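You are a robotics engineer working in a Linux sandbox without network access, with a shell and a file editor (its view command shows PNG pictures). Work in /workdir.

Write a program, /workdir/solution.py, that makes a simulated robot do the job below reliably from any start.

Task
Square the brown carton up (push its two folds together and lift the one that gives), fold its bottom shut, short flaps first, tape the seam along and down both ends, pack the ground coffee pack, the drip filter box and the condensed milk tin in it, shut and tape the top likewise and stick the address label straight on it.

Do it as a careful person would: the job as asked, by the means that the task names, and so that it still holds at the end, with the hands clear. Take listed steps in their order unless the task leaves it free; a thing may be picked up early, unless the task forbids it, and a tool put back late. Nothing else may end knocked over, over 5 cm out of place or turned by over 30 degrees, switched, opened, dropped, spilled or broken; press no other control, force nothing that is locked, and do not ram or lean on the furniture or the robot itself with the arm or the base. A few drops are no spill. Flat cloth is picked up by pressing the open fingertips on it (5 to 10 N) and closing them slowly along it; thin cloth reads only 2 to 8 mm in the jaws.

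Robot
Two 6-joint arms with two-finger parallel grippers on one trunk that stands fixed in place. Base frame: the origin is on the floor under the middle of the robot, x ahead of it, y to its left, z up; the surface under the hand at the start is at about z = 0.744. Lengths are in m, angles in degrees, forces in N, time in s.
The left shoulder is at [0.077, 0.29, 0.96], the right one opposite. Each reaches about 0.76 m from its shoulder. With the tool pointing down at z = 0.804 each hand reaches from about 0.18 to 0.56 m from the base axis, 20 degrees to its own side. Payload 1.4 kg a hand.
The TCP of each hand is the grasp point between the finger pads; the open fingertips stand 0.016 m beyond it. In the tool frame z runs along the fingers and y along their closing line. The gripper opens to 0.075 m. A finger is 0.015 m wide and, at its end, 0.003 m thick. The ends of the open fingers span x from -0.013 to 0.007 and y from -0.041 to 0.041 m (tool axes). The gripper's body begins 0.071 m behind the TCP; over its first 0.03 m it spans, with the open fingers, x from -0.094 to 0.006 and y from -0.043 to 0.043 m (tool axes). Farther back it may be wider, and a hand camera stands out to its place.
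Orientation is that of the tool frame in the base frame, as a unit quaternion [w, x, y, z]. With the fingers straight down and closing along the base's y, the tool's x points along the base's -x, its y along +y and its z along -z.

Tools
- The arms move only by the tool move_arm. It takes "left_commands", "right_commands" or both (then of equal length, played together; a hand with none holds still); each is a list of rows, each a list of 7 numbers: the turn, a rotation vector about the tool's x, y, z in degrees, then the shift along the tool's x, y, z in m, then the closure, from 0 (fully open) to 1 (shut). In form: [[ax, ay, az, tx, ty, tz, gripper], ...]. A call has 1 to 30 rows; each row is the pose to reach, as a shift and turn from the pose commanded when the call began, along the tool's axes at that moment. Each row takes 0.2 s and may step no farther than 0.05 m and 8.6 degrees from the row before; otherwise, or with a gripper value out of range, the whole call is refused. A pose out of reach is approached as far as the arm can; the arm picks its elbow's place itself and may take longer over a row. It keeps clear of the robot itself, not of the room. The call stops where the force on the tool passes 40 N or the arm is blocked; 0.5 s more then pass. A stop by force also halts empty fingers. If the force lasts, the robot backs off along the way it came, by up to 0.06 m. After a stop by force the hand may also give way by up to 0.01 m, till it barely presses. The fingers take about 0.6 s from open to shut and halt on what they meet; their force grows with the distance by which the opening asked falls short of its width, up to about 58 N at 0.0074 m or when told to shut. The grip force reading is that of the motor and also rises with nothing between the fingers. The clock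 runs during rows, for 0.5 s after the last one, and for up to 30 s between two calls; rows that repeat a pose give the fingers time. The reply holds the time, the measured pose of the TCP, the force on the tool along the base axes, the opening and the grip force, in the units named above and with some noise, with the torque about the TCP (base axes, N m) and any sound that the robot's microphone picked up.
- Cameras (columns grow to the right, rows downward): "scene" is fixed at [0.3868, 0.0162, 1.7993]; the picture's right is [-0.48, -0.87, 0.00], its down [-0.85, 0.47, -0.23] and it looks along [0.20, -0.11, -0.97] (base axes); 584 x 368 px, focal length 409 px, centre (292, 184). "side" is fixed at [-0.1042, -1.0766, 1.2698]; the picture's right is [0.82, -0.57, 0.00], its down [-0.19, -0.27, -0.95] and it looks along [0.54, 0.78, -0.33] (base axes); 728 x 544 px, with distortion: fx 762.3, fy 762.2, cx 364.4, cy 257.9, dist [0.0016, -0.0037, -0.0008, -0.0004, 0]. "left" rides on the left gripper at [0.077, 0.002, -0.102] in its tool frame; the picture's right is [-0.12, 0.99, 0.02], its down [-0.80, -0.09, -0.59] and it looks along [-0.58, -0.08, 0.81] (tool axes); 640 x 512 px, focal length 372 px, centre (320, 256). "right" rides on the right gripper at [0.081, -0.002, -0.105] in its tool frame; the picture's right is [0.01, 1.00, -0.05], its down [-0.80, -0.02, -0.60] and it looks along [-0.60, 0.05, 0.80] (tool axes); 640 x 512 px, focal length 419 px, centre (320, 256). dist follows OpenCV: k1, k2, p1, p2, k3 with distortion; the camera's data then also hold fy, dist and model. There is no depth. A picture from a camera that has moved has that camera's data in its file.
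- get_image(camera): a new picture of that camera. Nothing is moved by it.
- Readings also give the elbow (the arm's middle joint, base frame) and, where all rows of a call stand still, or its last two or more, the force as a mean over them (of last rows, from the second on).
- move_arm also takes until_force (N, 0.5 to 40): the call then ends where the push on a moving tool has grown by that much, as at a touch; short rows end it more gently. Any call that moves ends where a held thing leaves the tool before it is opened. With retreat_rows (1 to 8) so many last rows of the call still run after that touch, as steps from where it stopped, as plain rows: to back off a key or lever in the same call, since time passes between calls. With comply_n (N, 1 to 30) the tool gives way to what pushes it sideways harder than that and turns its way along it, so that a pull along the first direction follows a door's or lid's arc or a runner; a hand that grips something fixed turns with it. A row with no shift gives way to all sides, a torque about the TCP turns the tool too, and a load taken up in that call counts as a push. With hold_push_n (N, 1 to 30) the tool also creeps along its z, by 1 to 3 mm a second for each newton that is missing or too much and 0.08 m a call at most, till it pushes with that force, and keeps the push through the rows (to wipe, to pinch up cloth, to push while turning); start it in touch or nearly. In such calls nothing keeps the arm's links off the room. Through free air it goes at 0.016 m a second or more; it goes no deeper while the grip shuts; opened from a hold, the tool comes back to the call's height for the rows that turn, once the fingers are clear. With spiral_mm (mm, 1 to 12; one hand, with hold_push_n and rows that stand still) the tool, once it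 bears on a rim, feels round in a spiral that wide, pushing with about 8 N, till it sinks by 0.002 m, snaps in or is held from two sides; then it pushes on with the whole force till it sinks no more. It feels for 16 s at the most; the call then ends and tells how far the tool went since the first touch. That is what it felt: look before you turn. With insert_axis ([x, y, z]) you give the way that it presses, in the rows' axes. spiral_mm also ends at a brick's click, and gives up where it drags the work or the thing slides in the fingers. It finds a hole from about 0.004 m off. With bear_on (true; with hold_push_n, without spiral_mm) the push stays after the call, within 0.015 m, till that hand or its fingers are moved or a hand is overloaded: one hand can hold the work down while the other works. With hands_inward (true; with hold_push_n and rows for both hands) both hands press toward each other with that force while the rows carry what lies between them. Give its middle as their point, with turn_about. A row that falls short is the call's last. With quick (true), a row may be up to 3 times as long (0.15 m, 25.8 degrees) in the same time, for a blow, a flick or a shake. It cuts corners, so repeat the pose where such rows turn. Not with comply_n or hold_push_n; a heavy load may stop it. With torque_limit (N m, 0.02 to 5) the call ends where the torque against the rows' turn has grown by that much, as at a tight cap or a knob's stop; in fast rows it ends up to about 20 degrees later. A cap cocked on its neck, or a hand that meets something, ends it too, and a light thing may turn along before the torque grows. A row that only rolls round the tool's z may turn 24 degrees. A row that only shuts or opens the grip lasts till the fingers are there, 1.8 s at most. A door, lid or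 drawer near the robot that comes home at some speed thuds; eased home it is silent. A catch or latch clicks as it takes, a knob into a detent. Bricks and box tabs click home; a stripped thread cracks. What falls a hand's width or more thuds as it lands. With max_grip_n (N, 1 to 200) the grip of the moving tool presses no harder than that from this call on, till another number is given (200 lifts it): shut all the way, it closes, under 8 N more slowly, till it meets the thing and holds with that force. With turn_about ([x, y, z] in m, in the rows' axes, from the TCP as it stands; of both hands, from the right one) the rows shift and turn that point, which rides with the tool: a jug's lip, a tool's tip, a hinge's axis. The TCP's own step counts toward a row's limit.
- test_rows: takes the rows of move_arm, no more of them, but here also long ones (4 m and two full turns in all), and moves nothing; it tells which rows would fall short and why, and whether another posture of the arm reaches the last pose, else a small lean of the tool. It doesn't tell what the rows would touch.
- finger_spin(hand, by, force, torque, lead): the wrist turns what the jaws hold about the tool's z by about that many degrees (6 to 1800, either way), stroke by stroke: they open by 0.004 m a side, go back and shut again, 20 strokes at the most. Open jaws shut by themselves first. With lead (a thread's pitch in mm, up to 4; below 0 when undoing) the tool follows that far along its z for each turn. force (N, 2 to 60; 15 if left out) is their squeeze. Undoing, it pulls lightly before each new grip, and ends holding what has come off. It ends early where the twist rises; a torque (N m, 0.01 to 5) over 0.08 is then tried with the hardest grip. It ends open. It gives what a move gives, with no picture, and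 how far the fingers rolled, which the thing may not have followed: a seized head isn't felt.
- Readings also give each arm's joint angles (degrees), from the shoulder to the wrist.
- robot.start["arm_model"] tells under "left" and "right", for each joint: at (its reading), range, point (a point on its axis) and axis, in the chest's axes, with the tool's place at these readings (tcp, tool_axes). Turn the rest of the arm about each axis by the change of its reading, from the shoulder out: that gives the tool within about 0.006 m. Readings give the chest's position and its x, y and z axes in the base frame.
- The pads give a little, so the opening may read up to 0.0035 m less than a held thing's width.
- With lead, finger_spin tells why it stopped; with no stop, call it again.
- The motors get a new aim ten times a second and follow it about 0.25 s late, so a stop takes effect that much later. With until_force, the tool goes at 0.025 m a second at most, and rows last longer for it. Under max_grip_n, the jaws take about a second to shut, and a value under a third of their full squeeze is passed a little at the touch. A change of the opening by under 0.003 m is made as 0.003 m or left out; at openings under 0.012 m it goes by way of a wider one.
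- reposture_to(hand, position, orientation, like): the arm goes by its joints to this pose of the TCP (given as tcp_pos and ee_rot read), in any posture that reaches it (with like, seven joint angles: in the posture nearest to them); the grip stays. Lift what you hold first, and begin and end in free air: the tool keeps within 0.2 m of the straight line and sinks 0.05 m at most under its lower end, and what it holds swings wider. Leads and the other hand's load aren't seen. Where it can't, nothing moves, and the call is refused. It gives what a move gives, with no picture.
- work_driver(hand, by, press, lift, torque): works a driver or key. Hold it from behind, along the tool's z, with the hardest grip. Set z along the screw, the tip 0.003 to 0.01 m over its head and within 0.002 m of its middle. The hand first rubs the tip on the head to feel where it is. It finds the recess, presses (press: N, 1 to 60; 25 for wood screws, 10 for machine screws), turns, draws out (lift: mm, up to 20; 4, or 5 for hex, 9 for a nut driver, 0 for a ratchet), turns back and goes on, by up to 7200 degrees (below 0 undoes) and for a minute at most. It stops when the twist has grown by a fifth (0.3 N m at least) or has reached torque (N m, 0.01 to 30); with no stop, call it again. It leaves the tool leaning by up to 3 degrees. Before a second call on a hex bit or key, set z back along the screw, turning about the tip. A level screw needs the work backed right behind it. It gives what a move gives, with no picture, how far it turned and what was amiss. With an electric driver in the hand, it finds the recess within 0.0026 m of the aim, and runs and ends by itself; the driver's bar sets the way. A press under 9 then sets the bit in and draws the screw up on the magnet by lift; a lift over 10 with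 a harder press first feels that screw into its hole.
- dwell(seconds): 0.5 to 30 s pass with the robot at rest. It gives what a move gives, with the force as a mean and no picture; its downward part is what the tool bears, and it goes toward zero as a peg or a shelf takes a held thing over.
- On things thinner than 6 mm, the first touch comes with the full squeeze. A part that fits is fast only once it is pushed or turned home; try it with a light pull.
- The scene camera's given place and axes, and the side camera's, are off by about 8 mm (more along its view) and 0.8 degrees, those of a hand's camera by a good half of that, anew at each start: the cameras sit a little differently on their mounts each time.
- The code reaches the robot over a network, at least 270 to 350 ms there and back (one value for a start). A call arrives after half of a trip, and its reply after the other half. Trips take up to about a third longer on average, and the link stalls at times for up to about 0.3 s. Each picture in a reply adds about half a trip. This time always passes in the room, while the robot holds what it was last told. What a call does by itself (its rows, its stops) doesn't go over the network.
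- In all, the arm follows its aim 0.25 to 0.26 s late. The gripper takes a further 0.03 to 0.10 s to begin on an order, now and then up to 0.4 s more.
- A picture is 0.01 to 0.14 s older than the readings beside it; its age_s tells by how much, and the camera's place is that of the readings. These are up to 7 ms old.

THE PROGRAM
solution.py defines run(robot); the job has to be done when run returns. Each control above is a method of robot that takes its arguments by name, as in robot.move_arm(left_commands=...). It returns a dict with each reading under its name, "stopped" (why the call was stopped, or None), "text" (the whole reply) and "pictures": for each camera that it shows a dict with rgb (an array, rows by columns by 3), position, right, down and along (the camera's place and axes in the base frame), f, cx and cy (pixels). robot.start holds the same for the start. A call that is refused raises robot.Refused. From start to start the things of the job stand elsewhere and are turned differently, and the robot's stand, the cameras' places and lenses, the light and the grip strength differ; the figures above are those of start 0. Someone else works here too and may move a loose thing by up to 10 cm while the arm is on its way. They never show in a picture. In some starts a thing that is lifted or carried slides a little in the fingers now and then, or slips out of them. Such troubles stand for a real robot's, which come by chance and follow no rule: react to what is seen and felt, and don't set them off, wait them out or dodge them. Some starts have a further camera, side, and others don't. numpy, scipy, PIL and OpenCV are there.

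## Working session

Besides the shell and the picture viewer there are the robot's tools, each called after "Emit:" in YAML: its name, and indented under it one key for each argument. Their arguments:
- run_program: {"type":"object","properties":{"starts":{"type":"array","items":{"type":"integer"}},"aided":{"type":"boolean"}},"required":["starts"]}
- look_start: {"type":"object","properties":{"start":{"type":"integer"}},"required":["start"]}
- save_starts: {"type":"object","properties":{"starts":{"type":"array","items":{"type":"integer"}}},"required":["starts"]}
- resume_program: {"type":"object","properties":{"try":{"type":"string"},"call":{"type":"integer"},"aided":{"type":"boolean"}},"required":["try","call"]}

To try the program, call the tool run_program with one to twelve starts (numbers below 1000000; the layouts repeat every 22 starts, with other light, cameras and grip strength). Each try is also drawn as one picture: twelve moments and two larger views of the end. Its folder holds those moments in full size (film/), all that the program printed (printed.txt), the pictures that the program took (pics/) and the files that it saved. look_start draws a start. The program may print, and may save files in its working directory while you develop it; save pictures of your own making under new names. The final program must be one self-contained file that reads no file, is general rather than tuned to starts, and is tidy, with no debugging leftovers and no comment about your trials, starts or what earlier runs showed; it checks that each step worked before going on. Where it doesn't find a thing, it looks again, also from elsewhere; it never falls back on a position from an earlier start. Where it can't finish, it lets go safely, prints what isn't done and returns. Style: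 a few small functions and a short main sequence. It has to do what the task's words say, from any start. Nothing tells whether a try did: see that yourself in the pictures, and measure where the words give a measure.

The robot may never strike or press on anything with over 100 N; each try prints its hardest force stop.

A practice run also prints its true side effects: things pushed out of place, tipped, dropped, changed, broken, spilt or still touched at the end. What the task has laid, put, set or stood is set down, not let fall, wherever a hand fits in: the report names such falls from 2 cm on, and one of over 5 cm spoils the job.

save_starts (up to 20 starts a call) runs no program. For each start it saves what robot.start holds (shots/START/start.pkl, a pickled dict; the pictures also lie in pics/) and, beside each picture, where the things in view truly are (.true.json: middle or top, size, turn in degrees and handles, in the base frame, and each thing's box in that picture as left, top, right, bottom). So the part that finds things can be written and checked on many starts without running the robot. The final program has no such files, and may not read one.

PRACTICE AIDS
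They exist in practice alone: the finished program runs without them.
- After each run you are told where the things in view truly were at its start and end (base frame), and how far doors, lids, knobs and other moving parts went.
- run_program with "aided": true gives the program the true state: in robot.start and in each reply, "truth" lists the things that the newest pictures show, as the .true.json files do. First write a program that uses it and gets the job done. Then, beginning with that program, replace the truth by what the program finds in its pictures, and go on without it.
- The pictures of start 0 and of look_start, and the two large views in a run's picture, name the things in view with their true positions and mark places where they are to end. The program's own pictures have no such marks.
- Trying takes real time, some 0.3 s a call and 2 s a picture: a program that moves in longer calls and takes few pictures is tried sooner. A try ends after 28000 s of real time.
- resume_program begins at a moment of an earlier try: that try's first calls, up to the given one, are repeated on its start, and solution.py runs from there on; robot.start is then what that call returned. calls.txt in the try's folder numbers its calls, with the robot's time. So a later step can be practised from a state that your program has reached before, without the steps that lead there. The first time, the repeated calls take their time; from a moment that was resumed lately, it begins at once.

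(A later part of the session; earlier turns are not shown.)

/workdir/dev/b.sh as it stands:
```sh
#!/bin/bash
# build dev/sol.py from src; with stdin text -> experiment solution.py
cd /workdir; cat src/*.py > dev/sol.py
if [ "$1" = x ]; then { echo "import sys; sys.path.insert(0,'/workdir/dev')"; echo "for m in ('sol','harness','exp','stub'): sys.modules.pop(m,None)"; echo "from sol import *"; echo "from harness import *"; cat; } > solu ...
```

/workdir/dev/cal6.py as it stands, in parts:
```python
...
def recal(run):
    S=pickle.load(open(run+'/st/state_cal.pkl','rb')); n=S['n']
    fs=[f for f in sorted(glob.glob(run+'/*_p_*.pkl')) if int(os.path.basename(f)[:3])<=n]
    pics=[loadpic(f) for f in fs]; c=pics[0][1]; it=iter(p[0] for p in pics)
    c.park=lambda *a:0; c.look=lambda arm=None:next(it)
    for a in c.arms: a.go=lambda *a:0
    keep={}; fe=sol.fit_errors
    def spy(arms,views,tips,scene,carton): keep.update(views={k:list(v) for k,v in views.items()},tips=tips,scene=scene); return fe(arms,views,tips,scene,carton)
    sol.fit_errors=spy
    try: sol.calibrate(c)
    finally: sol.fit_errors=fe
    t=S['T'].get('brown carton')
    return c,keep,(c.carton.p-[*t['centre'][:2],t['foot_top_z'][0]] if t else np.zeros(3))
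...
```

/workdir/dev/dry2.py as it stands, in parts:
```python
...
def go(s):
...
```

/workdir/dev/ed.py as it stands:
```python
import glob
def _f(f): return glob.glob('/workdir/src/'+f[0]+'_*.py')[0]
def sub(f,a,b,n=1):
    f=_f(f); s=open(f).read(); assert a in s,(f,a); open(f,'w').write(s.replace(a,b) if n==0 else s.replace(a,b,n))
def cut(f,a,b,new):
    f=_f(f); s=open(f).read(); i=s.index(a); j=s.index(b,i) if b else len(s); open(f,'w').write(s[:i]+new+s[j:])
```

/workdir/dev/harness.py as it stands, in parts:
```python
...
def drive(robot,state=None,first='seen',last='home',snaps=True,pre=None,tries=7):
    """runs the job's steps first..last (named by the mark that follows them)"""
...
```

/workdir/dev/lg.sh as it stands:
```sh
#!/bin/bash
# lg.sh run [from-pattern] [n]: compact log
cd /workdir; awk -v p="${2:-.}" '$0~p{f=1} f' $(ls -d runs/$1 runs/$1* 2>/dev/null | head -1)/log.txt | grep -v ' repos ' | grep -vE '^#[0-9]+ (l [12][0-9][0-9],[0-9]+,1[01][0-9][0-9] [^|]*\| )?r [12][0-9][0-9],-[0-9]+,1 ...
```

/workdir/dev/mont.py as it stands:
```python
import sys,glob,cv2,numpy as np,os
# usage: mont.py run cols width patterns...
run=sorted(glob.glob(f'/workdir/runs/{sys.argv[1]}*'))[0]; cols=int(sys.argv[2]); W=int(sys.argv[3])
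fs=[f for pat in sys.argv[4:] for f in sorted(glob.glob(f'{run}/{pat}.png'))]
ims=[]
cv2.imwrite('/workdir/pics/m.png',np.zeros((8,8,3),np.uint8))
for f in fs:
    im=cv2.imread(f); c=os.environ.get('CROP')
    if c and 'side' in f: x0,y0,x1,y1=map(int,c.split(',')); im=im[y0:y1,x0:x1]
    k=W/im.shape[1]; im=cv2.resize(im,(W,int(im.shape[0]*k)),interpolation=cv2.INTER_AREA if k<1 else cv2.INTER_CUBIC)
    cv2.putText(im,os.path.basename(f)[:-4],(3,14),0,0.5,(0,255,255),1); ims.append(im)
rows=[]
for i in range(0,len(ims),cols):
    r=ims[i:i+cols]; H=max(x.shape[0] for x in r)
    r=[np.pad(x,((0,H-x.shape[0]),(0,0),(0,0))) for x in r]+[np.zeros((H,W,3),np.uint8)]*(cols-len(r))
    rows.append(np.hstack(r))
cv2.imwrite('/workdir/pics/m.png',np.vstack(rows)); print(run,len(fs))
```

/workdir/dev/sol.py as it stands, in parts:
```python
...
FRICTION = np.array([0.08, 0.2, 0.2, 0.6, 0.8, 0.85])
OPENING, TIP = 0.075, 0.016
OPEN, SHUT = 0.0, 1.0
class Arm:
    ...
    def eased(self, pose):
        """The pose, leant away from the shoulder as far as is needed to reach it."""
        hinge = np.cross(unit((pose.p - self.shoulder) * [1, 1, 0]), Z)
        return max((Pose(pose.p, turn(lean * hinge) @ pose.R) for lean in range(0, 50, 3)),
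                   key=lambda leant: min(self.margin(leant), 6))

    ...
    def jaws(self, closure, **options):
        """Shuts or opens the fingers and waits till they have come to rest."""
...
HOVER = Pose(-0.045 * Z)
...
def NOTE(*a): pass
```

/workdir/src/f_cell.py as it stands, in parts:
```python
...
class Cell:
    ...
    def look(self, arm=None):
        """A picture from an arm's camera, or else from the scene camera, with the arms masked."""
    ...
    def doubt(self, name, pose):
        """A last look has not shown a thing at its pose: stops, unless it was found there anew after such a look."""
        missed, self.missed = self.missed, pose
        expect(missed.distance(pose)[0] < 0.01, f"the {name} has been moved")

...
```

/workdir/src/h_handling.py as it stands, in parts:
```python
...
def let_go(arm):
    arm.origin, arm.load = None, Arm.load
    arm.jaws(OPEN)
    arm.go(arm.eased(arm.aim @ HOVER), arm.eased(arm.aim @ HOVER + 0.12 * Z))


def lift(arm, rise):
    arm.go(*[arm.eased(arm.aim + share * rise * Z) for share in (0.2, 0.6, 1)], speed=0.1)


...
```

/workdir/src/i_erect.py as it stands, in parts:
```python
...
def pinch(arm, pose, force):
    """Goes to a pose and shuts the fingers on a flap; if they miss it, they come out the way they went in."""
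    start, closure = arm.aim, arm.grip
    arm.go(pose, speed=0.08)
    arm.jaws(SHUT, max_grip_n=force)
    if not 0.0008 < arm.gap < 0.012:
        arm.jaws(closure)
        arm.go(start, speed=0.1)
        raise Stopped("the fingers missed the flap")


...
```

```bash
cd /workdir; cat src/j_fold.py src/l_pack.py src/m_label.py
```

```text
# ---------------------------------------------------------------- folding the flaps
# The erected carton's frame lies in the middle of its upper opening: x to the right along the seam, y away.

HINGE = {"front": level(0, -0.075, 0, 0), "right": level(0.11, 0, -0.0035, 90),
         "back": level(0, 0.075, 0, 180), "left": level(-0.11, 0, -0.0035, -90)}
RIGHT_TILT = turn(24 * X) @ axes(-0.4 * X - Z, -Y)
LEFT_TILT = axes((1.1, -0.55, -1), -Z) @ turn(-20 * Z)
PRESS_TILT = axes(0.8 * X - Z, -X)
PRESS = placing(POINT, np.array([-0.04, 0, 0.004]), PRESS_TILT)


def flap(name, angle):
    return HINGE[name] @ Pose(R=turn(-angle * X))


def stroke(box, R, *places, y=0.0, point=POINT):
    """Tool poses that lead the fingertips through places (x, z) of the carton."""
    return [box @ placing(point, np.array([x, y, z]), R) for x, z in places]


def roll(arm, box, name, start, end, down=3):
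    """Tool poses that turn a long flap, held by its left end, between two angles and bear down lest the carton tilt."""
    way = 1 if name == "back" else -1
    hold = Pose((0.097 * way, 0, 0.057), axes((-way, 0, -0.33), -Z))
    return [arm.pressing(box @ flap(name, angle) @ hold, -down * (angle > start) * Z) for angle in np.linspace(start, end, 6)]


def crease(cell, arm, tilt, holder, *strokes):
    """Pushes a short flap in by strokes of (y, angles); near the held wall, the push hardly skews the carton."""
    box, hold = cell.carton, holder.aim

    def tip(angle, y, off=0.003, force=0):
        face = box @ flap(arm.side, angle)
        return arm.pressing(placing(POINT, face((arm.sign * y, -off, 0.06 - angle / 4400)), box.R @ tilt), force * face.R[:, 1])

    for y, angles in strokes * 2:
        move({arm: [tip(angles[0], y, 0.025), *[tip(angle, y, force=6) for angle in angles]],
              holder: [hold, *[holder.pressing(hold, 4 * np.cos(np.radians(angle)) * arm.sign * box.R[:, 0]) for angle in angles]]},
             speed=0.06)
        SNAP('A')
        cell.carton = box + (holder.pose(POINT) - hold(POINT)) * [1, 1, 0]
        x, _, z = cell.carton.inverse()(arm.pose(POINT))
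        if abs(x) < 0.085 and z < 0.015:
            return
        move({arm: [tip(angles[-1] / 2, y, 0.01), tip(10, y, 0.02)], holder: [hold]}, speed=0.09)
    raise Stopped(f"the {arm.side} short flap jams")


def fold_short_flaps(cell, box):
    """Slides the carton to `box`, creases both short flaps and leaves the right hand holding them down."""
    left, right = cell.arms
    steady = Pose((-0.07, -0.075, 0.055), axes(X - Z, -X))
    right.fly(*stroke(box, RIGHT_TILT, (0.145, 0.11), y=-0.04), SHUT)
    left.fly(cell.carton @ steady @ Pose(-0.08 * Z), OPEN)
    pinch(left, cell.carton @ steady, 200)
    left.go(box @ steady, speed=0.07, spin=15)
    cell.carton = box
    crease(cell, right, RIGHT_TILT, left, (-0.04, range(0, 37, 12)), (-0.005, range(10, 86, 15)))

    steady = cell.carton @ Pose((0.03, -0.075, 0.055), axes(-0.12 * X - Z, -X))
    right.go(*stroke(box, RIGHT_TILT, (0.09, 0.11)))
    left.jaws(0.5)
    left.go(left.aim @ Pose(-0.07 * Z), SHUT, *stroke(box, LEFT_TILT, (-0.15, 0.1), y=-0.05))
    right.go(0.3, right.eased(steady + 0.05 * Z))
    pinch(right, steady, 200)
    crease(cell, left, LEFT_TILT, right, (-0.057, range(0, 85, 12)))

    right.jaws(OPEN)
    right.go(right.eased(steady + 0.055 * Z))
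    above, *down = stroke(cell.carton, RIGHT_TILT, (-0.02, 0.11), (-0.047, 0.02), (-0.048, 0), y=-0.008, point=POINT + 0.04 * Y)
    right.go(above)
    right.go(*down, speed=0.08)
    SNAP('c')


def fold_back_flap(cell):
    """Rolls the back flap over the short ones, which the right hand leaves halfway."""
    (left, right), box = cell.arms, cell.carton
    first, *rest = roll(left, box, "back", 0, 42)
    left.go(*stroke(box, LEFT_TILT, (-0.15, 0.06), y=-0.05), 0.3, first @ Pose(-0.06 * Z))
    pinch(left, first, 200)
    left.go(*rest, speed=0.05)
    SNAP('d')
    right.go(right.aim @ Pose(-0.14 * Z), speed=0.1)
    cell.park(right)
    left.go(*roll(left, box, "back", 42, 82)[1:], speed=0.05)
    cell.slant["back"] = 36
    SNAP('e')
    left.go(*roll(left, box, "back", 82, 42), speed=0.08)
    left.jaws(0.5)
    left.go(left.aim @ Pose(-0.06 * Z))


def fold_front_flap(cell, goal, depth):
    """Slides the carton to `goal` by its front flap, rolls that in and leaves the left hand holding it shut."""
    left, right = cell.arms
    first, slid = (roll(left, box, "front", cell.slant["front"], 82)[0] for box in (cell.carton, goal))
    left.fly(first @ Pose(-0.06 * Z) + 0.05 * Z, 0.3, first @ Pose(-0.06 * Z))
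    pinch(left, first, 200)
    left.go(slid, speed=0.07, spin=15)
    cell.carton = goal
    with holding(left):
        locate_carton(cell, carton_shape(depth, **cell.slant))
    box = cell.carton
    left.go(*roll(left, box, "front", cell.slant["front"], 82), speed=0.05)
    cell.slant["front"] = 36
    SNAP('f')
    above, touching, pinned = map(right.eased, stroke(box, RIGHT_TILT, (0.05, 0.09), (0.05, 0.027), (0.05, 0.009), y=-0.028))
    right.fly(above, SHUT, touching)
    move({left: roll(left, box, "front", 80, 80)[:1], right: [pinned, right.pressing(pinned, -5 * Z)]}, speed=0.04)
    left.jaws(0.85)
    left.go(left.aim @ Pose(-0.048 * Z), left.aim @ Pose(-0.06 * Z) + 0.07 * Z, speed=0.06)
    SNAP('g')
    press_shut(cell, 0.013)
    right.go(pinned, above)
    SNAP('h')


def press_shut(cell, aside=0.0):
    """Brings both long flaps down with the open left hand, which may come from a little aside."""
    left = cell.left
    way = [cell.carton @ placing(POINT, np.array(point), PRESS_TILT) for point in (
        (-0.13, aside, 0.095), (-0.04, aside, 0.08), (-0.04, aside, 0.05), (-0.04, 0, 0.035))]
    left.fly(way[0], OPEN, way[1])
    left.go(*way[2:], cell.carton @ PRESS, 0.3, speed=0.05)
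    bear_down(cell)
    cell.slant = {"front": 65, "back": 65}


def bear_down(cell):
    cell.left.go(cell.left.pressing(cell.carton @ PRESS, -16 * Z), speed=0.05)


def shut(cell, end, depth):
    """Folds in the flaps that are not creased yet and leaves the left hand holding them all down."""
    if not cell.slant["back"]:
        locate_carton(cell, carton_shape(depth))
        fold_short_flaps(cell, cell.stations["fold " + end] + depth * Z)
        fold_back_flap(cell)
    shape, station = carton_shape(depth, **cell.slant), cell.stations["tape " + end]
    locate_carton(cell, shape)
    if cell.slant["front"] < 50:
        fold_front_flap(cell, station + depth * Z, depth)
        return
    if not cell.carton.is_near(station + depth * Z, 0.03, 7):
        shove(cell, station, 0, depth - 0.04, shape)
        locate_carton(cell, shape)
    press_shut(cell)


# ---------------------------------------------------------------- packing

FLOOR = 0.0075


def stow(cell, name, grip):
    """Takes one of the goods with the right hand and sets it down in the carton."""
    arm, goods, thing = cell.right, GOODS[name], cell.things[name]
    tilt = turn(goods.lean) @ DOWN
    foot = thing.at(Pose(R=tilt) @ (thing.pose @ grip).inverse()).corners()[:, 2].min()

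    def over(share, height):
        """Tool pose this high over the thing's place, and that share of the way to its wall."""
        place = (goods.place * (0.5 + share / 2), share * y, max(FLOOR - foot, goods.lowest) + height - SHORT)
        return arm.eased(cell.carton @ Pose(place, tilt))

    pick_goods(cell, arm, name, grip)
    y = np.sign(goods.lean[0]) * (0.058 - arm.gap / 2)
    lift(arm, 0.21)
    arm.fly(over(0.3, 0.2), speed=0.12)
    expect_unmoved(cell, carton_shape(SHORT))
    arm.go(over(0.3, 0.14), over(0.5, 0.09), over(1, 0.05), speed=0.08)
    arm.go(over(1, 0), speed=0.04)
    SNAP('s')
    expect(arm.gap > 0.03 and arm.pose.p[2] < arm.aim.p[2] + 0.018, f"the {name} did not reach the carton's floor")
    arm.origin = None
    del cell.things[name]
    arm.jaws(max(1 - (arm.gap + 0.012) / OPENING, OPEN))
    arm.go(over(0.8, 0.045), speed=0.06)
    arm.go(over(0.3, 0.11), over(0.3, 0.18))


def pack(cell, name):
    """Brings one of the goods within the right hand's reach, or into the carton; tells whether it is in."""
    if name not in cell.things:
        return True
    locate_carton(cell, carton_shape(SHORT))
    thing = find_goods(cell, name)
    obstacles, grips = cell.obstacles(name), top_grips(thing, [(0, 0)])

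    def best_grip(place):
        return best_of(grips, lambda grip: grip_merit(cell, cell.right, place @ grip, obstacles))

    grip, merit = best_grip(thing.pose)
    if merit > 0:
        stow(cell, name, grip)
    elif not shift_goods(cell, name, lambda place: best_grip(place)[1]):
        raise Failed(f"the {name} cannot be brought within reach")
    return name not in cell.things


# ---------------------------------------------------------------- labelling

LABEL_PLACE = level(0, 0.03, 0.002, -90)


def laying(box, way, angle, up=0.0):
    """The left hand as it holds the label, raised by an angle, with its far end over its place."""
    return box @ LABEL_PLACE @ placing(POINT, [0, 0.057, up] - 0.099 * turn(-angle * X) @ Y, turn(-27 * X) @ axes(Y, way * X))


def peel_label(cell):
    """Pinches the label's free end and draws it off the feeder; returns which way round the hand is."""
    left, label = cell.left, find_label(cell)
    grips = [(label @ Pose((0, -0.056, 0), turn(-tilt * X) @ axes(Y, way * X)), way) for tilt in (25, 30, 35, 40) for way in (-1, 1)]
    others = cell.obstacles("feeder")
    (grip, way), merit = best_of(grips, lambda pair: min(grip_merit(cell, left, pair[0], others), 0.6, reach_merit(
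        cell, left, laying(cell.carton, pair[1], 35, 0.04), laying(cell.carton, pair[1], 4))))
    NOTE("label grip", way, merit)
    left.fly(left.eased(grip @ Pose(-0.07 * Z) + 0.08 * Z), 0.5)
    shift = left.settle(grip @ Pose(-0.05 * Z))
    seen, _, quality = match([cell.look(left), cell.look()], label_shape, [[label]])
    CLOSE(label, seen, quality)
    expect(seen.distance(label)[0] < 0.02, "the label has been moved")
    left.go(grip + shift + 0.003 * Z, speed=0.04)
    left.jaws(SHUT, max_grip_n=200)
    back = -0.03 * label.R[:, 1]
    left.go(left.aim + back + 0.01 * Z, left.aim + 2 * back + 0.07 * Z, speed=0.03)
    SNAP('v')
    lift(left, 0.08)
    return way


def dab(cell, x, y):
    """Presses the right fingertips on a point of the carton's top."""
    right = cell.right
    above, touching = map(right.eased, stroke(cell.carton, RIGHT_TILT, (x, 0.025), (x, 0.004), y=y))
    return [above, touching, right.pressing(touching, -5 * Z), touching, above]


def stick_label(cell):
    """Lays the label on the carton and presses it on; tells whether it is seen to lie straight there."""
    left, right = cell.arms
    locate_carton(cell, carton_shape(SHORT, 90, 90))
    place = cell.carton @ LABEL_PLACE
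    seen, _, quality = match([cell.look(), cell.look(right)], lambda: label_shape()[:1], [[place]])
    CLOSE(place, seen, quality)
    if quality > 0.3 and seen.distance(place)[0] < 0.06:
        if seen.distance(place)[1] > 8:
            print("The label does not lie straight.")
        return True
    way, box = peel_label(cell), cell.carton
    left.fly(laying(box, way, 35, 0.04), speed=0.12)
    SNAP('w')
    left.go(*[laying(box, way, angle) for angle in (35, 25, 15, 8, 4)], speed=0.03)
    above, *press, lifted, _ = dab(cell, 0.04, 0.03)
    right.fly(above + 0.04 * Z, SHUT)
    right.go(*press, speed=0.04)
    SNAP('x')
    left.jaws(0.85)
    left.go(left.aim - 0.04 * box.R[:, 0], speed=0.03)
    cell.park(left)
    right.go(lifted, above, *[pose for x in (0.04, 0, -0.045) for y in (0.008, 0.052) for pose in dab(cell, x, y)], speed=0.06)
    lift(right, 0.08)
    return False
```

```bash
cd /workdir/dev; python3 - <<'E'
from ed import *
sub('h','''    arm.jaws(OPEN)
    arm.go(arm.eased(arm.aim @ HOVER)''','''    if arm.gap > EMPTY:
        arm.jaws(OPEN)
    arm.go(arm.eased(arm.aim @ HOVER)''')
sub('b','OPENING, TIP = 0.075, 0.016','OPENING, EMPTY, TIP = 0.075, 0.0008, 0.016')
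sub('i','0.0008 < arm.gap','EMPTY < arm.gap')
sub('m','''    lift(left, 0.08)
''','''    lift(left, 0.08)
    NOTE("peeled", cell.look(left).f)
''')
E
cd ..; dev/b.sh x <<'E'
def run(robot): drive(robot,snaps='qsAcehijlntuvx',tries=4)
E
cd dev; (OMP_NUM_THREADS=1 python3 dry2.py 12 & OMP_NUM_THREADS=1 python3 dry2.py 13; wait) 2>&1 | cut -c1-500; sed -i 's/c.park=lambda \*a:0;/c.park=lambda *a:0; c.random=np.random.default_rng(0);/' cal6.py; python3 cal6.py 082_start79
```

```text
multiprocessing.pool.RemoteTraceback: 
"""
Traceback (most recent call last):
  File "/workdir/dev/dry2.py", line 69, in go
    elif n=='label': W['q']=0; step(c); W['q']=1
                               ~~~~^^^
  File "/workdir/dev/sol.py", line 1877, in stick_label
    way, box = peel_label(cell), cell.carton
               ~~~~~~~~~~^^^^^^
  File "/workdir/dev/sol.py", line 1855, in peel_label
    NOTE("peeled", cell.look(left).f)
                   ^^^^^^^^^^^^^^^^^
AttributeError: 'FP' object has no attribute 'f'
"""

The above exception was the direct cause of the following exception:

Traceback (most recent call last):
  File "/workdir/dev/dry2.py", line 77, in <module>
    for r in Pool(2).map(go,[int(x) for x in sys.argv[1:]] or list(pickle.load(open('/workdir/dev/lay.pkl','rb')))): print(r)
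             ~~~~~~~~~~~^^^^^^^^^^^^^^^^^^^^^^^^^^^^^^^^^^^^^^^^^^^^^^^^^^^^^^^^^^^^^^^^^^^^^^^^^^^^^^^^^^^^^^^^^^^
AttributeError: 'FP' object has no attribute 'f'
multiprocessing.pool.RemoteTraceback: 
"""
Traceback (most recent call last):
  File "/workdir/dev/dry2.py", line 69, in go
    elif n=='label': W['q']=0; step(c); W['q']=1
                               ~~~~^^^
  File "/workdir/dev/sol.py", line 1877, in stick_label
    way, box = peel_label(cell), cell.carton
               ~~~~~~~~~~^^^^^^
  File "/workdir/dev/sol.py", line 1855, in peel_label
    NOTE("peeled", cell.look(left).f)
                   ^^^^^^^^^^^^^^^^^
AttributeError: 'FP' object has no attribute 'f'
"""

The above exception was the direct cause of the following exception:

Traceback (most recent call last):
  File "/workdir/dev/dry2.py", line 77, in <module>
    for r in Pool(2).map(go,[int(x) for x in sys.argv[1:]] or list(pickle.load(open('/workdir/dev/lay.pkl','rb')))): print(r)
             ~~~~~~~~~~~^^^^^^^^^^^^^^^^^^^^^^^^^^^^^^^^^^^^^^^^^^^^^^^^^^^^^^^^^^^^^^^^^^^^^^^^^^^^^^^^^^^^^^^^^^^
AttributeError: 'FP' object has no attribute 'f'
082_start79 gauge -9,-1,0
   l 56:1.1 89:1.5 68:1.5 81:0.9 69:0.9 79:1.0 80:1.5 75:0.9 76:1.4 56:1.3 tips 8,5,10,5 sag 0.5 mount [-2.2 -2.2  1.3 -0.1 -0.3 -0.1]
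   r 65:0.5 60:0.8 64:1.0 72:0.8 77:1.1 77:0.9 70:1.2 66:1.0 72:1.0 71:1.0 65:0.4 tips 13,6,11,4 sag 0.7 mount [-4.2 -3.2 -1.2 -0.4 -0.4  0.4]
```

```bash
cd /workdir; sed -i 's/cell.look(left).f)/cell.look(left) is None)/' src/m_label.py; dev/b.sh x <<'E'
def run(robot): drive(robot,snaps='qsAcehijlntuvx',tries=4)
E
cd dev; OMP_NUM_THREADS=1 python3 dry2.py 12 13 2>&1 | tail -3 | cut -c1-500
```

```text
12 (22s) rest 175,-525,20 m0.72; flat 430,-80,-112 m0.14; grou:l585,175,0; drip:l635,100,100; cond:l610,250,180; [room: lq2-13@set_down:1106]; [tube: lq2-10@square_up:1366]; [bottom: lq2-2@press_shut:1609]; raising -0.03; grou:l410,-25,20; drip:l335,-75,40; [drip: lq2-13@set_down:1106]; cond:l360,-50,140; [tin: lq2-5@pick:1074]
13 (22s) rest 150,-675,-30 m0.66; flat 410,-100,-112 m0.23; grou:l535,175,-120; cond:l610,150,60; [bottom: lq2-1@press_shut:1609]; raising -0.66; grou:l360,-50,40; drip:l360,-50,40; cond:l360,-50,0
```

Emit:
run_program:
  starts: [101,123,100,93,88,89]
  aided: true

```text
start 101: the program ran to its end; ended at 710 s after 392 calls; force stops 1, the hardest at 40 N; side effects: none; picture: runs/083_start101/film.png
truly, at the start (base frame, m): brown carton middle [0.291, -0.195, 0.737], turned -116.0 degrees; ground coffee pack middle [0.36, -0.034, 0.755], turned -65.0 degrees; brown carton inside top [0.251, -0.175, 0.814], turned -116.0 degrees; drip filter box middle [0.635, 0.054, 0.769], turned 20.0 degrees; condensed milk tin middle [0.455, 0.061, 0.765], turned 61.0 degrees; address label middle [0.618, -0.157, 0.811], turned -129.0 degrees; brown carton left wall middle [0.307, -0.163, 0.744], turned to 2.0 degrees (shut 90.0, open 0.0); brown carton front top flap middle [0.371, -0.234, 0.737], turned to 0.0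 degrees (shut 90.0, open 0.0); brown carton left top flap middle [0.383, -0.201, 0.744], turned to 0.0 degrees (shut 90.0, open 0.0); brown carton back wall middle [0.225, -0.329, 0.747], turned to 178.0 degrees (shut 90.0, open 0.0); brown carton back top flap middle [0.304, -0.369, 0.747], turned to 0.0 degrees (shut 90.0, open 0.0); brown carton left bottom flap middle [0.231, -0.126, 0.744], turned to 0.0 degrees (shut 90.0, open 0.0); brown carton front bottom flap middle [0.212, -0.155, 0.737], turned to 0.0 degrees (shut 90.0, open 0.0); brown carton back bottom flap middle [0.145, -0.29, 0.747], turned to 0.0 degrees (shut 90.0, open 0.0); leaflet middle [0.518, -0.542, 0.868], turned -130.0 degrees; label feeder middle [0.638, -0.173, 0.773], turned -129.0 degrees
truly, at the end (base frame, m): ground coffee pack middle [0.534, 0.178, 0.755], turned -40.0 degrees; brown carton inside top [0.248, -0.192, 0.814], turned -90.0 degrees; drip filter box middle [0.638, 0.057, 0.769], turned 13.0 degrees; condensed milk tin middle [0.695, -0.281, 0.765], turned 34.0 degrees; address label middle [0.618, -0.157, 0.811], turned -129.0 degrees; brown carton back top flap middle [0.377, -0.249, 0.897], turned to -27.6 degrees (shut 90.0, open 0.0); brown carton back wall middle [0.293, -0.25, 0.88], turned to 112.6 degrees (shut 90.0, open 0.0); brown carton left top flap middle [0.377, -0.109, 0.809], turned to 0.3 degrees (shut 90.0, open 0.0); brown carton left wall middle [0.292, -0.109, 0.809], turned to 67.4 degrees (shut 90.0, open 0.0); brown carton back bottom flap middle [0.204, -0.25, 0.88], turned to -0.4 degrees (shut 90.0, open 0.0); brown carton left bottom flap middle [0.207, -0.11, 0.809], turned to 0.6 degrees (shut 90.0, open 0.0); brown carton right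 wall middle [0.293, -0.333, 0.808], turned to 67.4 degrees (shut 90.0, open 0.0); brown carton front top flap middle [0.381, -0.192, 0.738], turned to 1.1 degrees (shut 90.0, open 0.0); leaflet middle [0.518, -0.542, 0.868], turned -130.0 degrees; brown carton right bottom flap middle [0.208, -0.333, 0.808], turned to -0.1 degrees (shut 90.0, open 0.0); brown carton front bottom flap middle [0.204, -0.192, 0.738], turned to 1.1 degrees (shut 90.0, open 0.0)
truly, parts that move: brown carton left wall turns from 90 (shut) to 0 (open) degrees: 2 at the start, 2 to 135 on the way, 67.4 at the end; brown carton front top flap turns from 90 (shut) to 0 (open) degrees: 0 at the start, 0 to 2.5 on the way, 1.1 at the end; brown carton left top flap turns from 90 (shut) to 0 (open) degrees: 0 at the start, 0 to 0.3 on the way, 0.3 at the end; brown carton back wall turns from 90 (shut) to 0 (open) degrees: 178 at the start, 45 to 178 on the way, 112.6 at the end; brown carton back top flap turns from 90 (shut) to 0 (open) degrees: 0 at the start, -57.9 to 0 on the way, -27.6 at the end; brown carton left bottom flap turns from 90 (shut) to 0 (open) degrees: 0 at the start, 0 to 1.5 on the way, 0.6 at the end; brown carton front bottom flap turns from 90 (shut) to 0 (open) degrees: 0 at the start, -1.5 to 1.1 on the way, 1.1 at the end; brown carton back bottom flap turns from 90 (shut) to 0 (open) degrees: 0 at the start, -15.3 to 0 on the way, -0.4 at the end
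FAILED the fingers missed the flap

start 123: the program ran to its end; ended at 662 s after 368 calls; force stops 0; side effects: none; picture: runs/083_start123/film.png
truly, at the start (base frame, m): brown carton middle [0.291, -0.195, 0.737], turned -116.0 degrees; ground coffee pack middle [0.36, -0.034, 0.755], turned -65.0 degrees; brown carton inside top [0.251, -0.175, 0.814], turned -116.0 degrees; drip filter box middle [0.635, 0.054, 0.769], turned 20.0 degrees; condensed milk tin middle [0.455, 0.061, 0.765], turned 61.0 degrees; address label middle [0.618, -0.157, 0.811], turned -129.0 degrees; brown carton back top flap middle [0.304, -0.369, 0.747], turned to 0.0 degrees (shut 90.0, open 0.0); brown carton front top flap middle [0.371, -0.234, 0.737], turned to 0.0 degrees (shut 90.0, open 0.0); brown carton left top flap middle [0.383, -0.201, 0.744], turned to 0.0 degrees (shut 90.0, open 0.0); brown carton back wall middle [0.225, -0.329, 0.747], turned to 178.0 degrees (shut 90.0, open 0.0); brown carton right top flap middle [0.285, -0.398, 0.74], turned to -0.0 degrees (shut 90.0, open 0.0); brown carton left wall middle [0.307, -0.163, 0.744], turned to 2.0 degrees (shut 90.0, open 0.0); brown carton left bottom flap middle [0.231, -0.126, 0.744], turned to 0.0 degrees (shut 90.0, open 0.0); brown carton right wall middle [0.209, -0.361, 0.74], turned to 2.0 degrees (shut 90.0, open 0.0); brown carton front bottom flap middle [0.212, -0.155, 0.737], turned to 0.0 degrees (shut 90.0, open 0.0); brown carton back bottom flap middle [0.145, -0.29, 0.747], turned to 0.0 degrees (shut 90.0, open 0.0)
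truly, at the end (base frame, m): brown carton middle [0.306, -0.153, 0.737], turned -87.0 degrees; ground coffee pack middle [0.508, 0.188, 0.755], turned 1.0 degrees; brown carton inside top [0.262, -0.155, 0.814], turned -87.0 degrees; drip filter box middle [0.648, 0.061, 0.769], turned 5.0 degrees; condensed milk tin middle [0.61, 0.162, 0.765], turned -153.0 degrees; address label middle [0.618, -0.157, 0.811], turned -129.0 degrees; brown carton back bottom flap middle [0.219, -0.179, 0.894], turned to -7.2 degrees (shut 90.0, open 0.0); brown carton back wall middle [0.307, -0.175, 0.89], turned to 98.4 degrees (shut 90.0, open 0.0); brown carton right bottom flap middle [0.228, -0.28, 0.813], turned to -0.0 degrees (shut 90.0, open 0.0); brown carton left bottom flap middle [0.216, -0.056, 0.814], turned to -1.4 degrees (shut 90.0, open 0.0); brown carton back top flap middle [0.396, -0.17, 0.89], turned to -0.8 degrees (shut 90.0, open 0.0); brown carton front bottom flap middle [0.218, -0.157, 0.738], turned to 1.1 degrees (shut 90.0, open 0.0); brown carton right wall middle [0.313, -0.276, 0.813], turned to 81.6 degrees (shut 90.0, open 0.0); brown carton left wall middle [0.301, -0.052, 0.814], turned to 81.6 degrees (shut 90.0, open 0.0); brown carton left top flap middle [0.386, -0.048, 0.814], turned to 0.6 degrees (shut 90.0, open 0.0); brown carton right top flap middle [0.397, -0.271, 0.813], turned to -0.0 degrees (shut 90.0, open 0.0)
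truly, parts that move: brown carton back top flap turns from 90 (shut) to 0 (open) degrees: 0 at the start, -13.6 to 0 on the way, -0.8 at the end; brown carton front top flap turns from 90 (shut) to 0 (open) degrees: 0 at the start, 0 to 6.1 on the way, 1.1 at the end; brown carton left top flap turns from 90 (shut) to 0 (open) degrees: 0 at the start, 0 to 0.9 on the way, 0.6 at the end; brown carton back wall turns from 90 (shut) to 0 (open) degrees: 178 at the start, 45 to 178 on the way, 98.4 at the end; brown carton right top flap turns from 90 (shut) to 0 (open) degrees: -0 at the start, -0 to -0 on the way, -0 at the end; brown carton left wall turns from 90 (shut) to 0 (open) degrees: 2 at the start, 2 to 135 on the way, 81.6 at the end; brown carton left bottom flap turns from 90 (shut) to 0 (open) degrees: 0 at the start, -1.6 to 1.1 on the way, -1.4 at the end; brown carton right wall turns from 90 (shut) to 0 (open) degrees: 2 at the start, 2 to 135 on the way, 81.6 at the end
FAILED a pose was out of reach

start 100: the program ran to its end; ended at 1484 s after 764 calls; force stops 1, the hardest at 47 N; side effects: parcel label is still touched; picture: runs/083_start100/film.png
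truly, at the start (base frame, m): ground coffee pack middle [0.596, 0.089, 0.759], turned 24.0 degrees; brown carton inside top [0.437, -0.129, 0.816], turned -129.0 degrees; drip filter box middle [0.512, 0.005, 0.77], turned -18.0 degrees; condensed milk tin middle [0.431, 0.05, 0.768], turned -125.0 degrees; address label middle [0.653, -0.032, 0.812], turned -117.0 degrees; brown carton back bottom flap middle [0.308, -0.218, 0.748], turned to 0.0 degrees (shut 90.0, open 0.0); brown carton right bottom flap middle [0.289, -0.247, 0.741], turned to -0.0 degrees (shut 90.0, open 0.0); brown carton back wall middle [0.377, -0.274, 0.748], turned to 178.0 degrees (shut 90.0, open 0.0); brown carton right wall middle [0.354, -0.301, 0.741], turned to 2.0 degrees (shut 90.0, open 0.0); brown carton front bottom flap middle [0.403, -0.101, 0.739], turned to 0.0 degrees (shut 90.0, open 0.0); brown carton back top flap middle [0.446, -0.33, 0.748], turned to 0.0 degrees (shut 90.0, open 0.0); brown carton right top flap middle [0.42, -0.355, 0.741], turned to -0.0 degrees (shut 90.0, open 0.0); brown carton left bottom flap middle [0.428, -0.077, 0.745], turned to 0.0 degrees (shut 90.0, open 0.0); brown carton left wall middle [0.494, -0.13, 0.745], turned to 2.0 degrees (shut 90.0, open 0.0); brown carton front top flap middle [0.54, -0.214, 0.739], turned to 0.0 degrees (shut 90.0, open 0.0); red tape gun middle [0.214, -0.468, 0.766], turned 16.0 degrees
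truly, at the end (base frame, m): brown carton middle [0.486, -0.204, 0.789], turned -53.0 degrees; address label middle [0.222, 0.09, 1.051], turned 40.0 degrees; brown carton back top flap middle [0.394, -0.274, 0.84], turned to 90.2 degrees (shut 90.0, open 0.0); brown carton left top flap middle [0.381, -0.191, 0.836], turned to 89.9 degrees (shut 90.0, open 0.0); brown carton back wall middle [0.364, -0.297, 0.789], turned to 90.5 degrees (shut 90.0, open 0.0); brown carton front top flap middle [0.455, -0.227, 0.84], turned to 89.9 degrees (shut 90.0, open 0.0); brown carton right top flap middle [0.469, -0.309, 0.836], turned to 89.9 degrees (shut 90.0, open 0.0); brown carton left wall middle [0.358, -0.161, 0.789], turned to 89.5 degrees (shut 90.0, open 0.0); brown carton back bottom flap middle [0.394, -0.274, 0.739], turned to 90.0 degrees (shut 90.0, open 0.0); brown carton right wall middle [0.492, -0.34, 0.789], turned to 89.5 degrees (shut 90.0, open 0.0); red tape gun middle [0.168, -0.526, 0.766], turned 18.0 degrees; leaflet middle [0.577, -0.479, 0.87], turned -131.0 degrees
truly, parts that move: brown carton back bottom flap turns from 90 (shut) to 0 (open) degrees: 0 at the start, -11.3 to 90.3 on the way, 90 at the end; brown carton right bottom flap turns from 90 (shut) to 0 (open) degrees: -0 at the start, -0 to 90 on the way, 89.7 at the end; brown carton back wall turns from 90 (shut) to 0 (open) degrees: 178 at the start, 45 to 178 on the way, 90.5 at the end; brown carton right wall turns from 90 (shut) to 0 (open) degrees: 2 at the start, 2 to 135 on the way, 89.5 at the end; brown carton front bottom flap turns from 90 (shut) to 0 (open) degrees: 0 at the start, -0.7 to 90.3 on the way, 90 at the end; brown carton back top flap turns from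 90 (shut) to 0 (open) degrees: 0 at the start, -3.5 to 90.3 on the way, 90.2 at the end; brown carton right top flap turns from 90 (shut) to 0 (open) degrees: -0 at the start, -0 to 90 on the way, 89.9 at the end; brown carton left bottom flap turns from 90 (shut) to 0 (open) degrees: 0 at the start, -0.1 to 95.7 on the way, 89.7 at the end
FAILED the label was not found

start 93: the program ran to its end; ended at 1293 s after 661 calls; force stops 0; side effects: none; picture: runs/083_start93/film.png
truly, at the start (base frame, m): ground coffee pack middle [0.433, -0.04, 0.77], turned -178.0 degrees; brown carton inside top [0.392, -0.244, 0.826], turned -117.0 degrees; drip filter box middle [0.602, 0.035, 0.783], turned 174.0 degrees; condensed milk tin middle [0.497, 0.081, 0.775], turned -158.0 degrees; address label middle [0.707, -0.139, 0.823], turned -133.0 degrees; brown carton back bottom flap middle [0.284, -0.357, 0.759], turned to 0.0 degrees (shut 90.0, open 0.0); brown carton front bottom flap middle [0.352, -0.224, 0.75], turned to 0.0 degrees (shut 90.0, open 0.0); brown carton right bottom flap middle [0.272, -0.39, 0.752], turned to -0.0 degrees (shut 90.0, open 0.0); brown carton left bottom flap middle [0.372, -0.194, 0.756], turned to 0.0 degrees (shut 90.0, open 0.0); brown carton back wall middle [0.364, -0.398, 0.759], turned to 178.0 degrees (shut 90.0, open 0.0); brown carton left wall middle [0.448, -0.233, 0.756], turned to 2.0 degrees (shut 90.0, open 0.0); red tape gun middle [0.196, -0.513, 0.777], turned -16.0 degrees; brown carton back top flap middle [0.443, -0.438, 0.759], turned to 0.0 degrees (shut 90.0, open 0.0); brown carton right top flap middle [0.423, -0.467, 0.752], turned to -0.0 degrees (shut 90.0, open 0.0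); brown carton front top flap middle [0.511, -0.304, 0.75], turned to 0.0 degrees (shut 90.0, open 0.0); brown carton left top flap middle [0.523, -0.271, 0.756], turned to 0.0 degrees (shut 90.0, open 0.0)
truly, at the end (base frame, m): brown carton middle [0.503, -0.2, 0.8], turned -52.0 degrees; address label middle [0.467, -0.225, 0.853], turned -141.0 degrees; red tape gun middle [0.198, -0.518, 0.777], turned -17.0 degrees; brown carton back top flap middle [0.412, -0.271, 0.851], turned to 90.1 degrees (shut 90.0, open 0.0); brown carton back wall middle [0.383, -0.295, 0.8], turned to 90.0 degrees (shut 90.0, open 0.0); brown carton left top flap middle [0.397, -0.19, 0.847], turned to 89.8 degrees (shut 90.0, open 0.0); brown carton right top flap middle [0.489, -0.305, 0.847], turned to 89.8 degrees (shut 90.0, open 0.0); brown carton left wall middle [0.374, -0.16, 0.8], turned to 90.0 degrees (shut 90.0, open 0.0); brown carton back bottom flap middle [0.412, -0.271, 0.75], turned to 90.0 degrees (shut 90.0, open 0.0)
truly, parts that move: brown carton back bottom flap turns from 90 (shut) to 0 (open) degrees: 0 at the start, -11.5 to 90.3 on the way, 90 at the end; brown carton front bottom flap turns from 90 (shut) to 0 (open) degrees: 0 at the start, -0.4 to 90.3 on the way, 90 at the end; brown carton right bottom flap turns from 90 (shut) to 0 (open) degrees: -0 at the start, -0 to 92.4 on the way, 89.7 at the end; brown carton left bottom flap turns from 90 (shut) to 0 (open) degrees: 0 at the start, 0 to 92.2 on the way, 89.7 at the end; brown carton back wall turns from 90 (shut) to 0 (open) degrees: 178 at the start, 45 to 178 on the way, 90 at the end; brown carton left wall turns from 90 (shut) to 0 (open) degrees: 2 at the start, 2 to 135 on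 the way, 90 at the end; brown carton back top flap turns from 90 (shut) to 0 (open) degrees: 0 at the start, -0.9 to 90.3 on the way, 90.1 at the end; brown carton right top flap turns from 90 (shut) to 0 (open) degrees: -0 at the start, -0.2 to 90.4 on the way, 89.8 at the end

start 88: the program ran to its end; ended at 1308 s after 672 calls; force stops 0; side effects: none; picture: runs/083_start88/film.png
truly, at the start (base frame, m): brown carton middle [0.49, -0.149, 0.745], turned -63.0 degrees; ground coffee pack middle [0.527, 0.162, 0.765], turned -74.0 degrees; brown carton inside top [0.451, -0.17, 0.822], turned -63.0 degrees; drip filter box middle [0.418, 0.088, 0.777], turned 64.0 degrees; condensed milk tin middle [0.551, 0.265, 0.771], turned 113.0 degrees; address label middle [0.696, -0.044, 0.819], turned -95.0 degrees; brown carton left bottom flap middle [0.399, -0.157, 0.752], turned to 0.0 degrees (shut 90.0, open 0.0); brown carton front bottom flap middle [0.411, -0.19, 0.745], turned to 0.0 degrees (shut 90.0, open 0.0); brown carton left wall middle [0.474, -0.118, 0.752], turned to 2.0 degrees (shut 90.0, open 0.0); brown carton back bottom flap middle [0.479, -0.323, 0.754], turned to 0.0 degrees (shut 90.0, open 0.0); brown carton left top flap middle [0.55, -0.08, 0.752], turned to 0.0 degrees (shut 90.0, open 0.0); brown carton right bottom flap middle [0.499, -0.353, 0.748], turned to -0.0 degrees (shut 90.0, open 0.0); brown carton back wall middle [0.559, -0.283, 0.754], turned to 178.0 degrees (shut 90.0, open 0.0); brown carton front top flap middle [0.569, -0.109, 0.745], turned to 0.0 degrees (shut 90.0, open 0.0)
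truly, at the end (base frame, m): brown carton middle [0.458, -0.174, 0.796], turned -45.0 degrees; address label middle [0.413, -0.197, 0.849], turned -135.0 degrees; brown carton back top flap middle [0.378, -0.257, 0.847], turned to 90.2 degrees (shut 90.0, open 0.0); brown carton back wall middle [0.351, -0.284, 0.796], turned to 90.5 degrees (shut 90.0, open 0.0); brown carton left top flap middle [0.352, -0.177, 0.843], turned to 89.9 degrees (shut 90.0, open 0.0); brown carton right top flap middle [0.457, -0.281, 0.843], turned to 89.9 degrees (shut 90.0, open 0.0); brown carton front top flap middle [0.431, -0.201, 0.847], turned to 90.2 degrees (shut 90.0, open 0.0); brown carton left wall middle [0.325, -0.151, 0.796], turned to 89.5 degrees (shut 90.0, open 0.0); brown carton back bottom flap middle [0.378, -0.257, 0.745], turned to 90.0 degrees (shut 90.0, open 0.0); brown carton right wall middle [0.484, -0.308, 0.796], turned to 89.5 degrees (shut 90.0, open 0.0)
truly, parts that move: brown carton left bottom flap turns from 90 (shut) to 0 (open) degrees: 0 at the start, 0 to 91.1 on the way, 89.7 at the end; brown carton front bottom flap turns from 90 (shut) to 0 (open) degrees: 0 at the start, -0.5 to 90.3 on the way, 90 at the end; brown carton left wall turns from 90 (shut) to 0 (open) degrees: 2 at the start, 2 to 135 on the way, 89.5 at the end; brown carton back bottom flap turns from 90 (shut) to 0 (open) degrees: 0 at the start, -12.5 to 90.3 on the way, 90 at the end; brown carton left top flap turns from 90 (shut) to 0 (open) degrees: 0 at the start, 0 to 90 on the way, 89.9 at the end; brown carton right bottom flap turns from 90 (shut) to 0 (open) degrees: -0 at the start, -0 to 90.7 on the way, 89.7 at the end; brown carton back wall turns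 from 90 (shut) to 0 (open) degrees: 178 at the start, 45 to 178 on the way, 90.5 at the end; brown carton front top flap turns from 90 (shut) to 0 (open) degrees: 0 at the start, -12.7 to 90.3 on the way, 90.2 at the end

start 89: the program ran to its end; ended at 1307 s after 676 calls; force stops 0; side effects: none; picture: runs/083_start89/film.png
truly, at the start (base frame, m): brown carton middle [0.448, -0.153, 0.743], turned -87.0 degrees; ground coffee pack middle [0.428, 0.091, 0.762], turned 97.0 degrees; brown carton inside top [0.403, -0.155, 0.82], turned -87.0 degrees; drip filter box middle [0.544, 0.176, 0.775], turned -92.0 degrees; condensed milk tin middle [0.505, 0.03, 0.768], turned -46.0 degrees; address label middle [0.682, 0.113, 0.816], turned -126.0 degrees; brown carton front bottom flap middle [0.359, -0.157, 0.743], turned to 0.0 degrees (shut 90.0, open 0.0); brown carton left bottom flap middle [0.361, -0.122, 0.749], turned to 0.0 degrees (shut 90.0, open 0.0); brown carton back bottom flap middle [0.366, -0.307, 0.752], turned to 0.0 degrees (shut 90.0, open 0.0); brown carton left wall middle [0.446, -0.118, 0.749], turned to 2.0 degrees (shut 90.0, open 0.0); brown carton back wall middle [0.455, -0.303, 0.752], turned to 178.0 degrees (shut 90.0, open 0.0); brown carton right bottom flap middle [0.371, -0.342, 0.745], turned to -0.0 degrees (shut 90.0, open 0.0); brown carton right wall middle [0.456, -0.338, 0.745], turned to 2.0 degrees (shut 90.0, open 0.0); brown carton left top flap middle [0.531, -0.114, 0.749], turned to 0.0 degrees (shut 90.0, open 0.0); brown carton front top flap middle [0.537, -0.149, 0.743], turned to 0.0 degrees (shut 90.0, open 0.0); brown carton back top flap middle [0.543, -0.299, 0.752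], turned to 0.0 degrees (shut 90.0, open 0.0)
truly, at the end (base frame, m): brown carton middle [0.497, -0.2, 0.794], turned -52.0 degrees; address label middle [0.46, -0.226, 0.846], turned -143.0 degrees; brown carton back top flap middle [0.407, -0.272, 0.844], turned to 90.1 degrees (shut 90.0, open 0.0); brown carton back wall middle [0.378, -0.296, 0.793], turned to 90.4 degrees (shut 90.0, open 0.0); brown carton left top flap middle [0.392, -0.19, 0.84], turned to 89.8 degrees (shut 90.0, open 0.0); brown carton right top flap middle [0.483, -0.306, 0.84], turned to 89.8 degrees (shut 90.0, open 0.0); brown carton front top flap middle [0.467, -0.223, 0.844], turned to 89.8 degrees (shut 90.0, open 0.0); brown carton left wall middle [0.368, -0.16, 0.794], turned to 89.6 degrees (shut 90.0, open 0.0); brown carton right wall middle [0.507, -0.336, 0.794], turned to 89.6 degrees (shut 90.0, open 0.0)
truly, parts that move: brown carton front bottom flap turns from 90 (shut) to 0 (open) degrees: 0 at the start, -0.8 to 90.3 on the way, 90 at the end; brown carton left bottom flap turns from 90 (shut) to 0 (open) degrees: 0 at the start, 0 to 97 on the way, 89.7 at the end; brown carton back bottom flap turns from 90 (shut) to 0 (open) degrees: 0 at the start, -12 to 90.3 on the way, 90 at the end; brown carton left wall turns from 90 (shut) to 0 (open) degrees: 2 at the start, 2 to 135 on the way, 89.6 at the end; brown carton back wall turns from 90 (shut) to 0 (open) degrees: 178 at the start, 45 to 178 on the way, 90.4 at the end; brown carton right bottom flap turns from 90 (shut) to 0 (open) degrees: -0 at the start, -0 to 90.4 on the way, 89.7 at the end; brown carton right wall turns from 90 (shut) to 0 (open) degrees: 2 at the start, 2 to 135 on the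 way, 89.6 at the end; brown carton left top flap turns from 90 (shut) to 0 (open) degrees: 0 at the start, -1.4 to 93.8 on the way, 89.8 at the end
```

```bash
cd /workdir; W=125 dev/lg.sh 083_start123 'MARK room' 42 | grep -v CLOSE | cut -c1-190; python3 dev/mont.py 083_start123 3 420 '*_q_*' >/dev/null
```

```text
MARK room 184
  SEEN carton 358,-110 -164 2 q=0.44 err 68,71,16/-50 [409,-106,737 yaw -114 tilt 0] lw=2
  SEEN carton 400,-107 -113 0 q=0.96 err 0,1,-56/1 [409,-106,737 yaw -114 tilt 0] lw=2
#193 l 447,11,785 d=-1,-2,0/0 F=-2,1,2 g=0 | r 283,-367,783 d=0,1,-1/1 F=0,0,2 g=0
#196 l 448,16,748 d=-3,-8,13/3 F=5,1,16 g=0 | r 283,-369,752 d=0,4,2/1 F=-1,1,5 g=0
#197 r 297,-336,763 d=0,1,0/0 F=1,-2,-3 g=0
#198 l 443,10,749 d=12,18,6/4 F=10,14,20 g=0 | r 307,-298,784 d=-2,0,0/0 F=0,0,2 g=0
   q [415,-90,737 yaw -114 tilt 0] lw=2
#200 l 448,14,751 d=1,-2,3/1 F=4,-3,0 g=0 | r 286,-365,774 d=1,-1,1/0 F=3,-2,-1 g=0
#201 l 451,15,867 d=4,-1,-1/1 F=2,0,-2 g=0 | r 290,-368,890 d=4,-3,-2/2 F=-1,-1,-2 g=0
  SEEN carton 360,-116 -164 2 q=0.43 err 76,71,-2/-50 [414,-93,737 yaw -114 tilt 0] lw=2
  SEEN carton 404,-95 -113 0 q=0.96 err 1,1,-56/1 [414,-93,737 yaw -114 tilt 0] lw=2
#210 l 449,23,785 d=-3,-3,1/1 F=-6,3,0 g=0 | r 289,-356,785 d=-2,1,1/1 F=1,0,2 g=0
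#213 l 450,28,748 d=-4,-9,13/4 F=4,-1,15 g=0 | r 290,-359,752 d=0,2,2/1 F=-1,0,8 g=0
#214 r 304,-325,765 d=0,1,1/0 F=3,-2,-1 g=0
#215 l 446,21,748 d=11,18,6/4 F=11,14,20 g=0 | r 315,-287,785 d=-1,0,0/0 F=0,-1,-1 g=0
   q [417,-85,737 yaw -114 tilt 0] lw=2
#217 l 452,27,751 d=2,-1,3/0 F=4,-2,0 g=0 | r 293,-353,775 d=0,0,0/0 F=0,1,-2 g=0
#218 l 454,28,864 d=4,1,-3/1 F=1,0,-2 g=0 | r 296,-356,892 d=3,-3,-2/1 F=0,1,-1 g=0
#219 l 181,173,1077 d=3,3,-1/1 F=2,0,2 g=75 | r 181,-230,1072 d=0,-1,2/1 F=0,-2,-2 g=74
  SEEN carton 308,-150 -63 2 q=0.38 err 39,71,9/51 [417,-85,737 yaw -114 tilt 0] lw=2
#223 l 178,170,1077 d=0,1,-1/1 F=0,1,-2 g=75 | r 181,-229,1071 d=0,-1,0/0 F=0,1,3 g=74
  SEEN carton 407,-87 -113 0 q=0.96 err 1,1,-56/1 [417,-85,737 yaw -114 tilt 0] lw=2
#227 l 453,33,785 d=-1,-1,0/1 F=-6,3,0 g=0 | r 289,-347,785 d=-5,2,1/1 F=1,0,2 g=0
#230 l 453,37,748 d=-3,-8,13/3 F=-3,4,16 g=0 | r 293,-350,752 d=0,3,2/1 F=-2,0,8 g=0
#231 r 307,-316,762 d=0,1,0/0 F=1,-3,-2 g=0
#232 l 449,29,748 d=11,17,6/4 F=3,14,19 g=0 | r 321,-281,783 d=1,-1,1/0 F=-1,0,1 g=0
   q [423,-71,737 yaw -113 tilt 0] lw=2
#234 l 453,35,751 d=0,-2,3/1 F=7,-4,1 g=0 | r 296,-344,772 d=0,1,1/0 F=2,-1,-1 g=0
#235 l 455,39,865 d=2,2,-3/1 F=2,-1,-2 g=0 | r 299,-347,888 d=4,-2,-3/1 F=0,0,-2 g=0
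  SEEN carton 366,-103 -164 2 q=0.42 err 81,71,-8/-51 [422,-71,737 yaw -113 tilt 0] rw=2
  SEEN carton 413,-73 -112 0 q=0.96 err 1,1,-56/1 [422,-71,737 yaw -113 tilt 0] rw=2
#244 l 456,52,787 d=-3,3,2/1 F=0,0,2 g=0 | r 298,-334,787 d=-6,3,3/1 F=0,0,1 g=0
#247 l 458,53,747 d=-2,-7,12/3 F=-4,4,16 g=0 | r 302,-339,752 d=0,2,2/1 F=1,-1,9 g=0
#248 r 316,-304,763 d=-1,0,0/0 F=2,-1,-2 g=0
#249 l 454,46,748 d=11,18,6/4 F=5,15,19 g=0 | r 330,-268,784 d=0,0,-1/0 F=2,-2,-2 g=0
   q [429,-54,737 yaw -112 tilt 0] lw=2
#251 l 460,52,751 d=2,0,3/0 F=-6,2,1 g=0 | r 306,-332,774 d=1,0,1/0 F=3,1,-2 g=0
```

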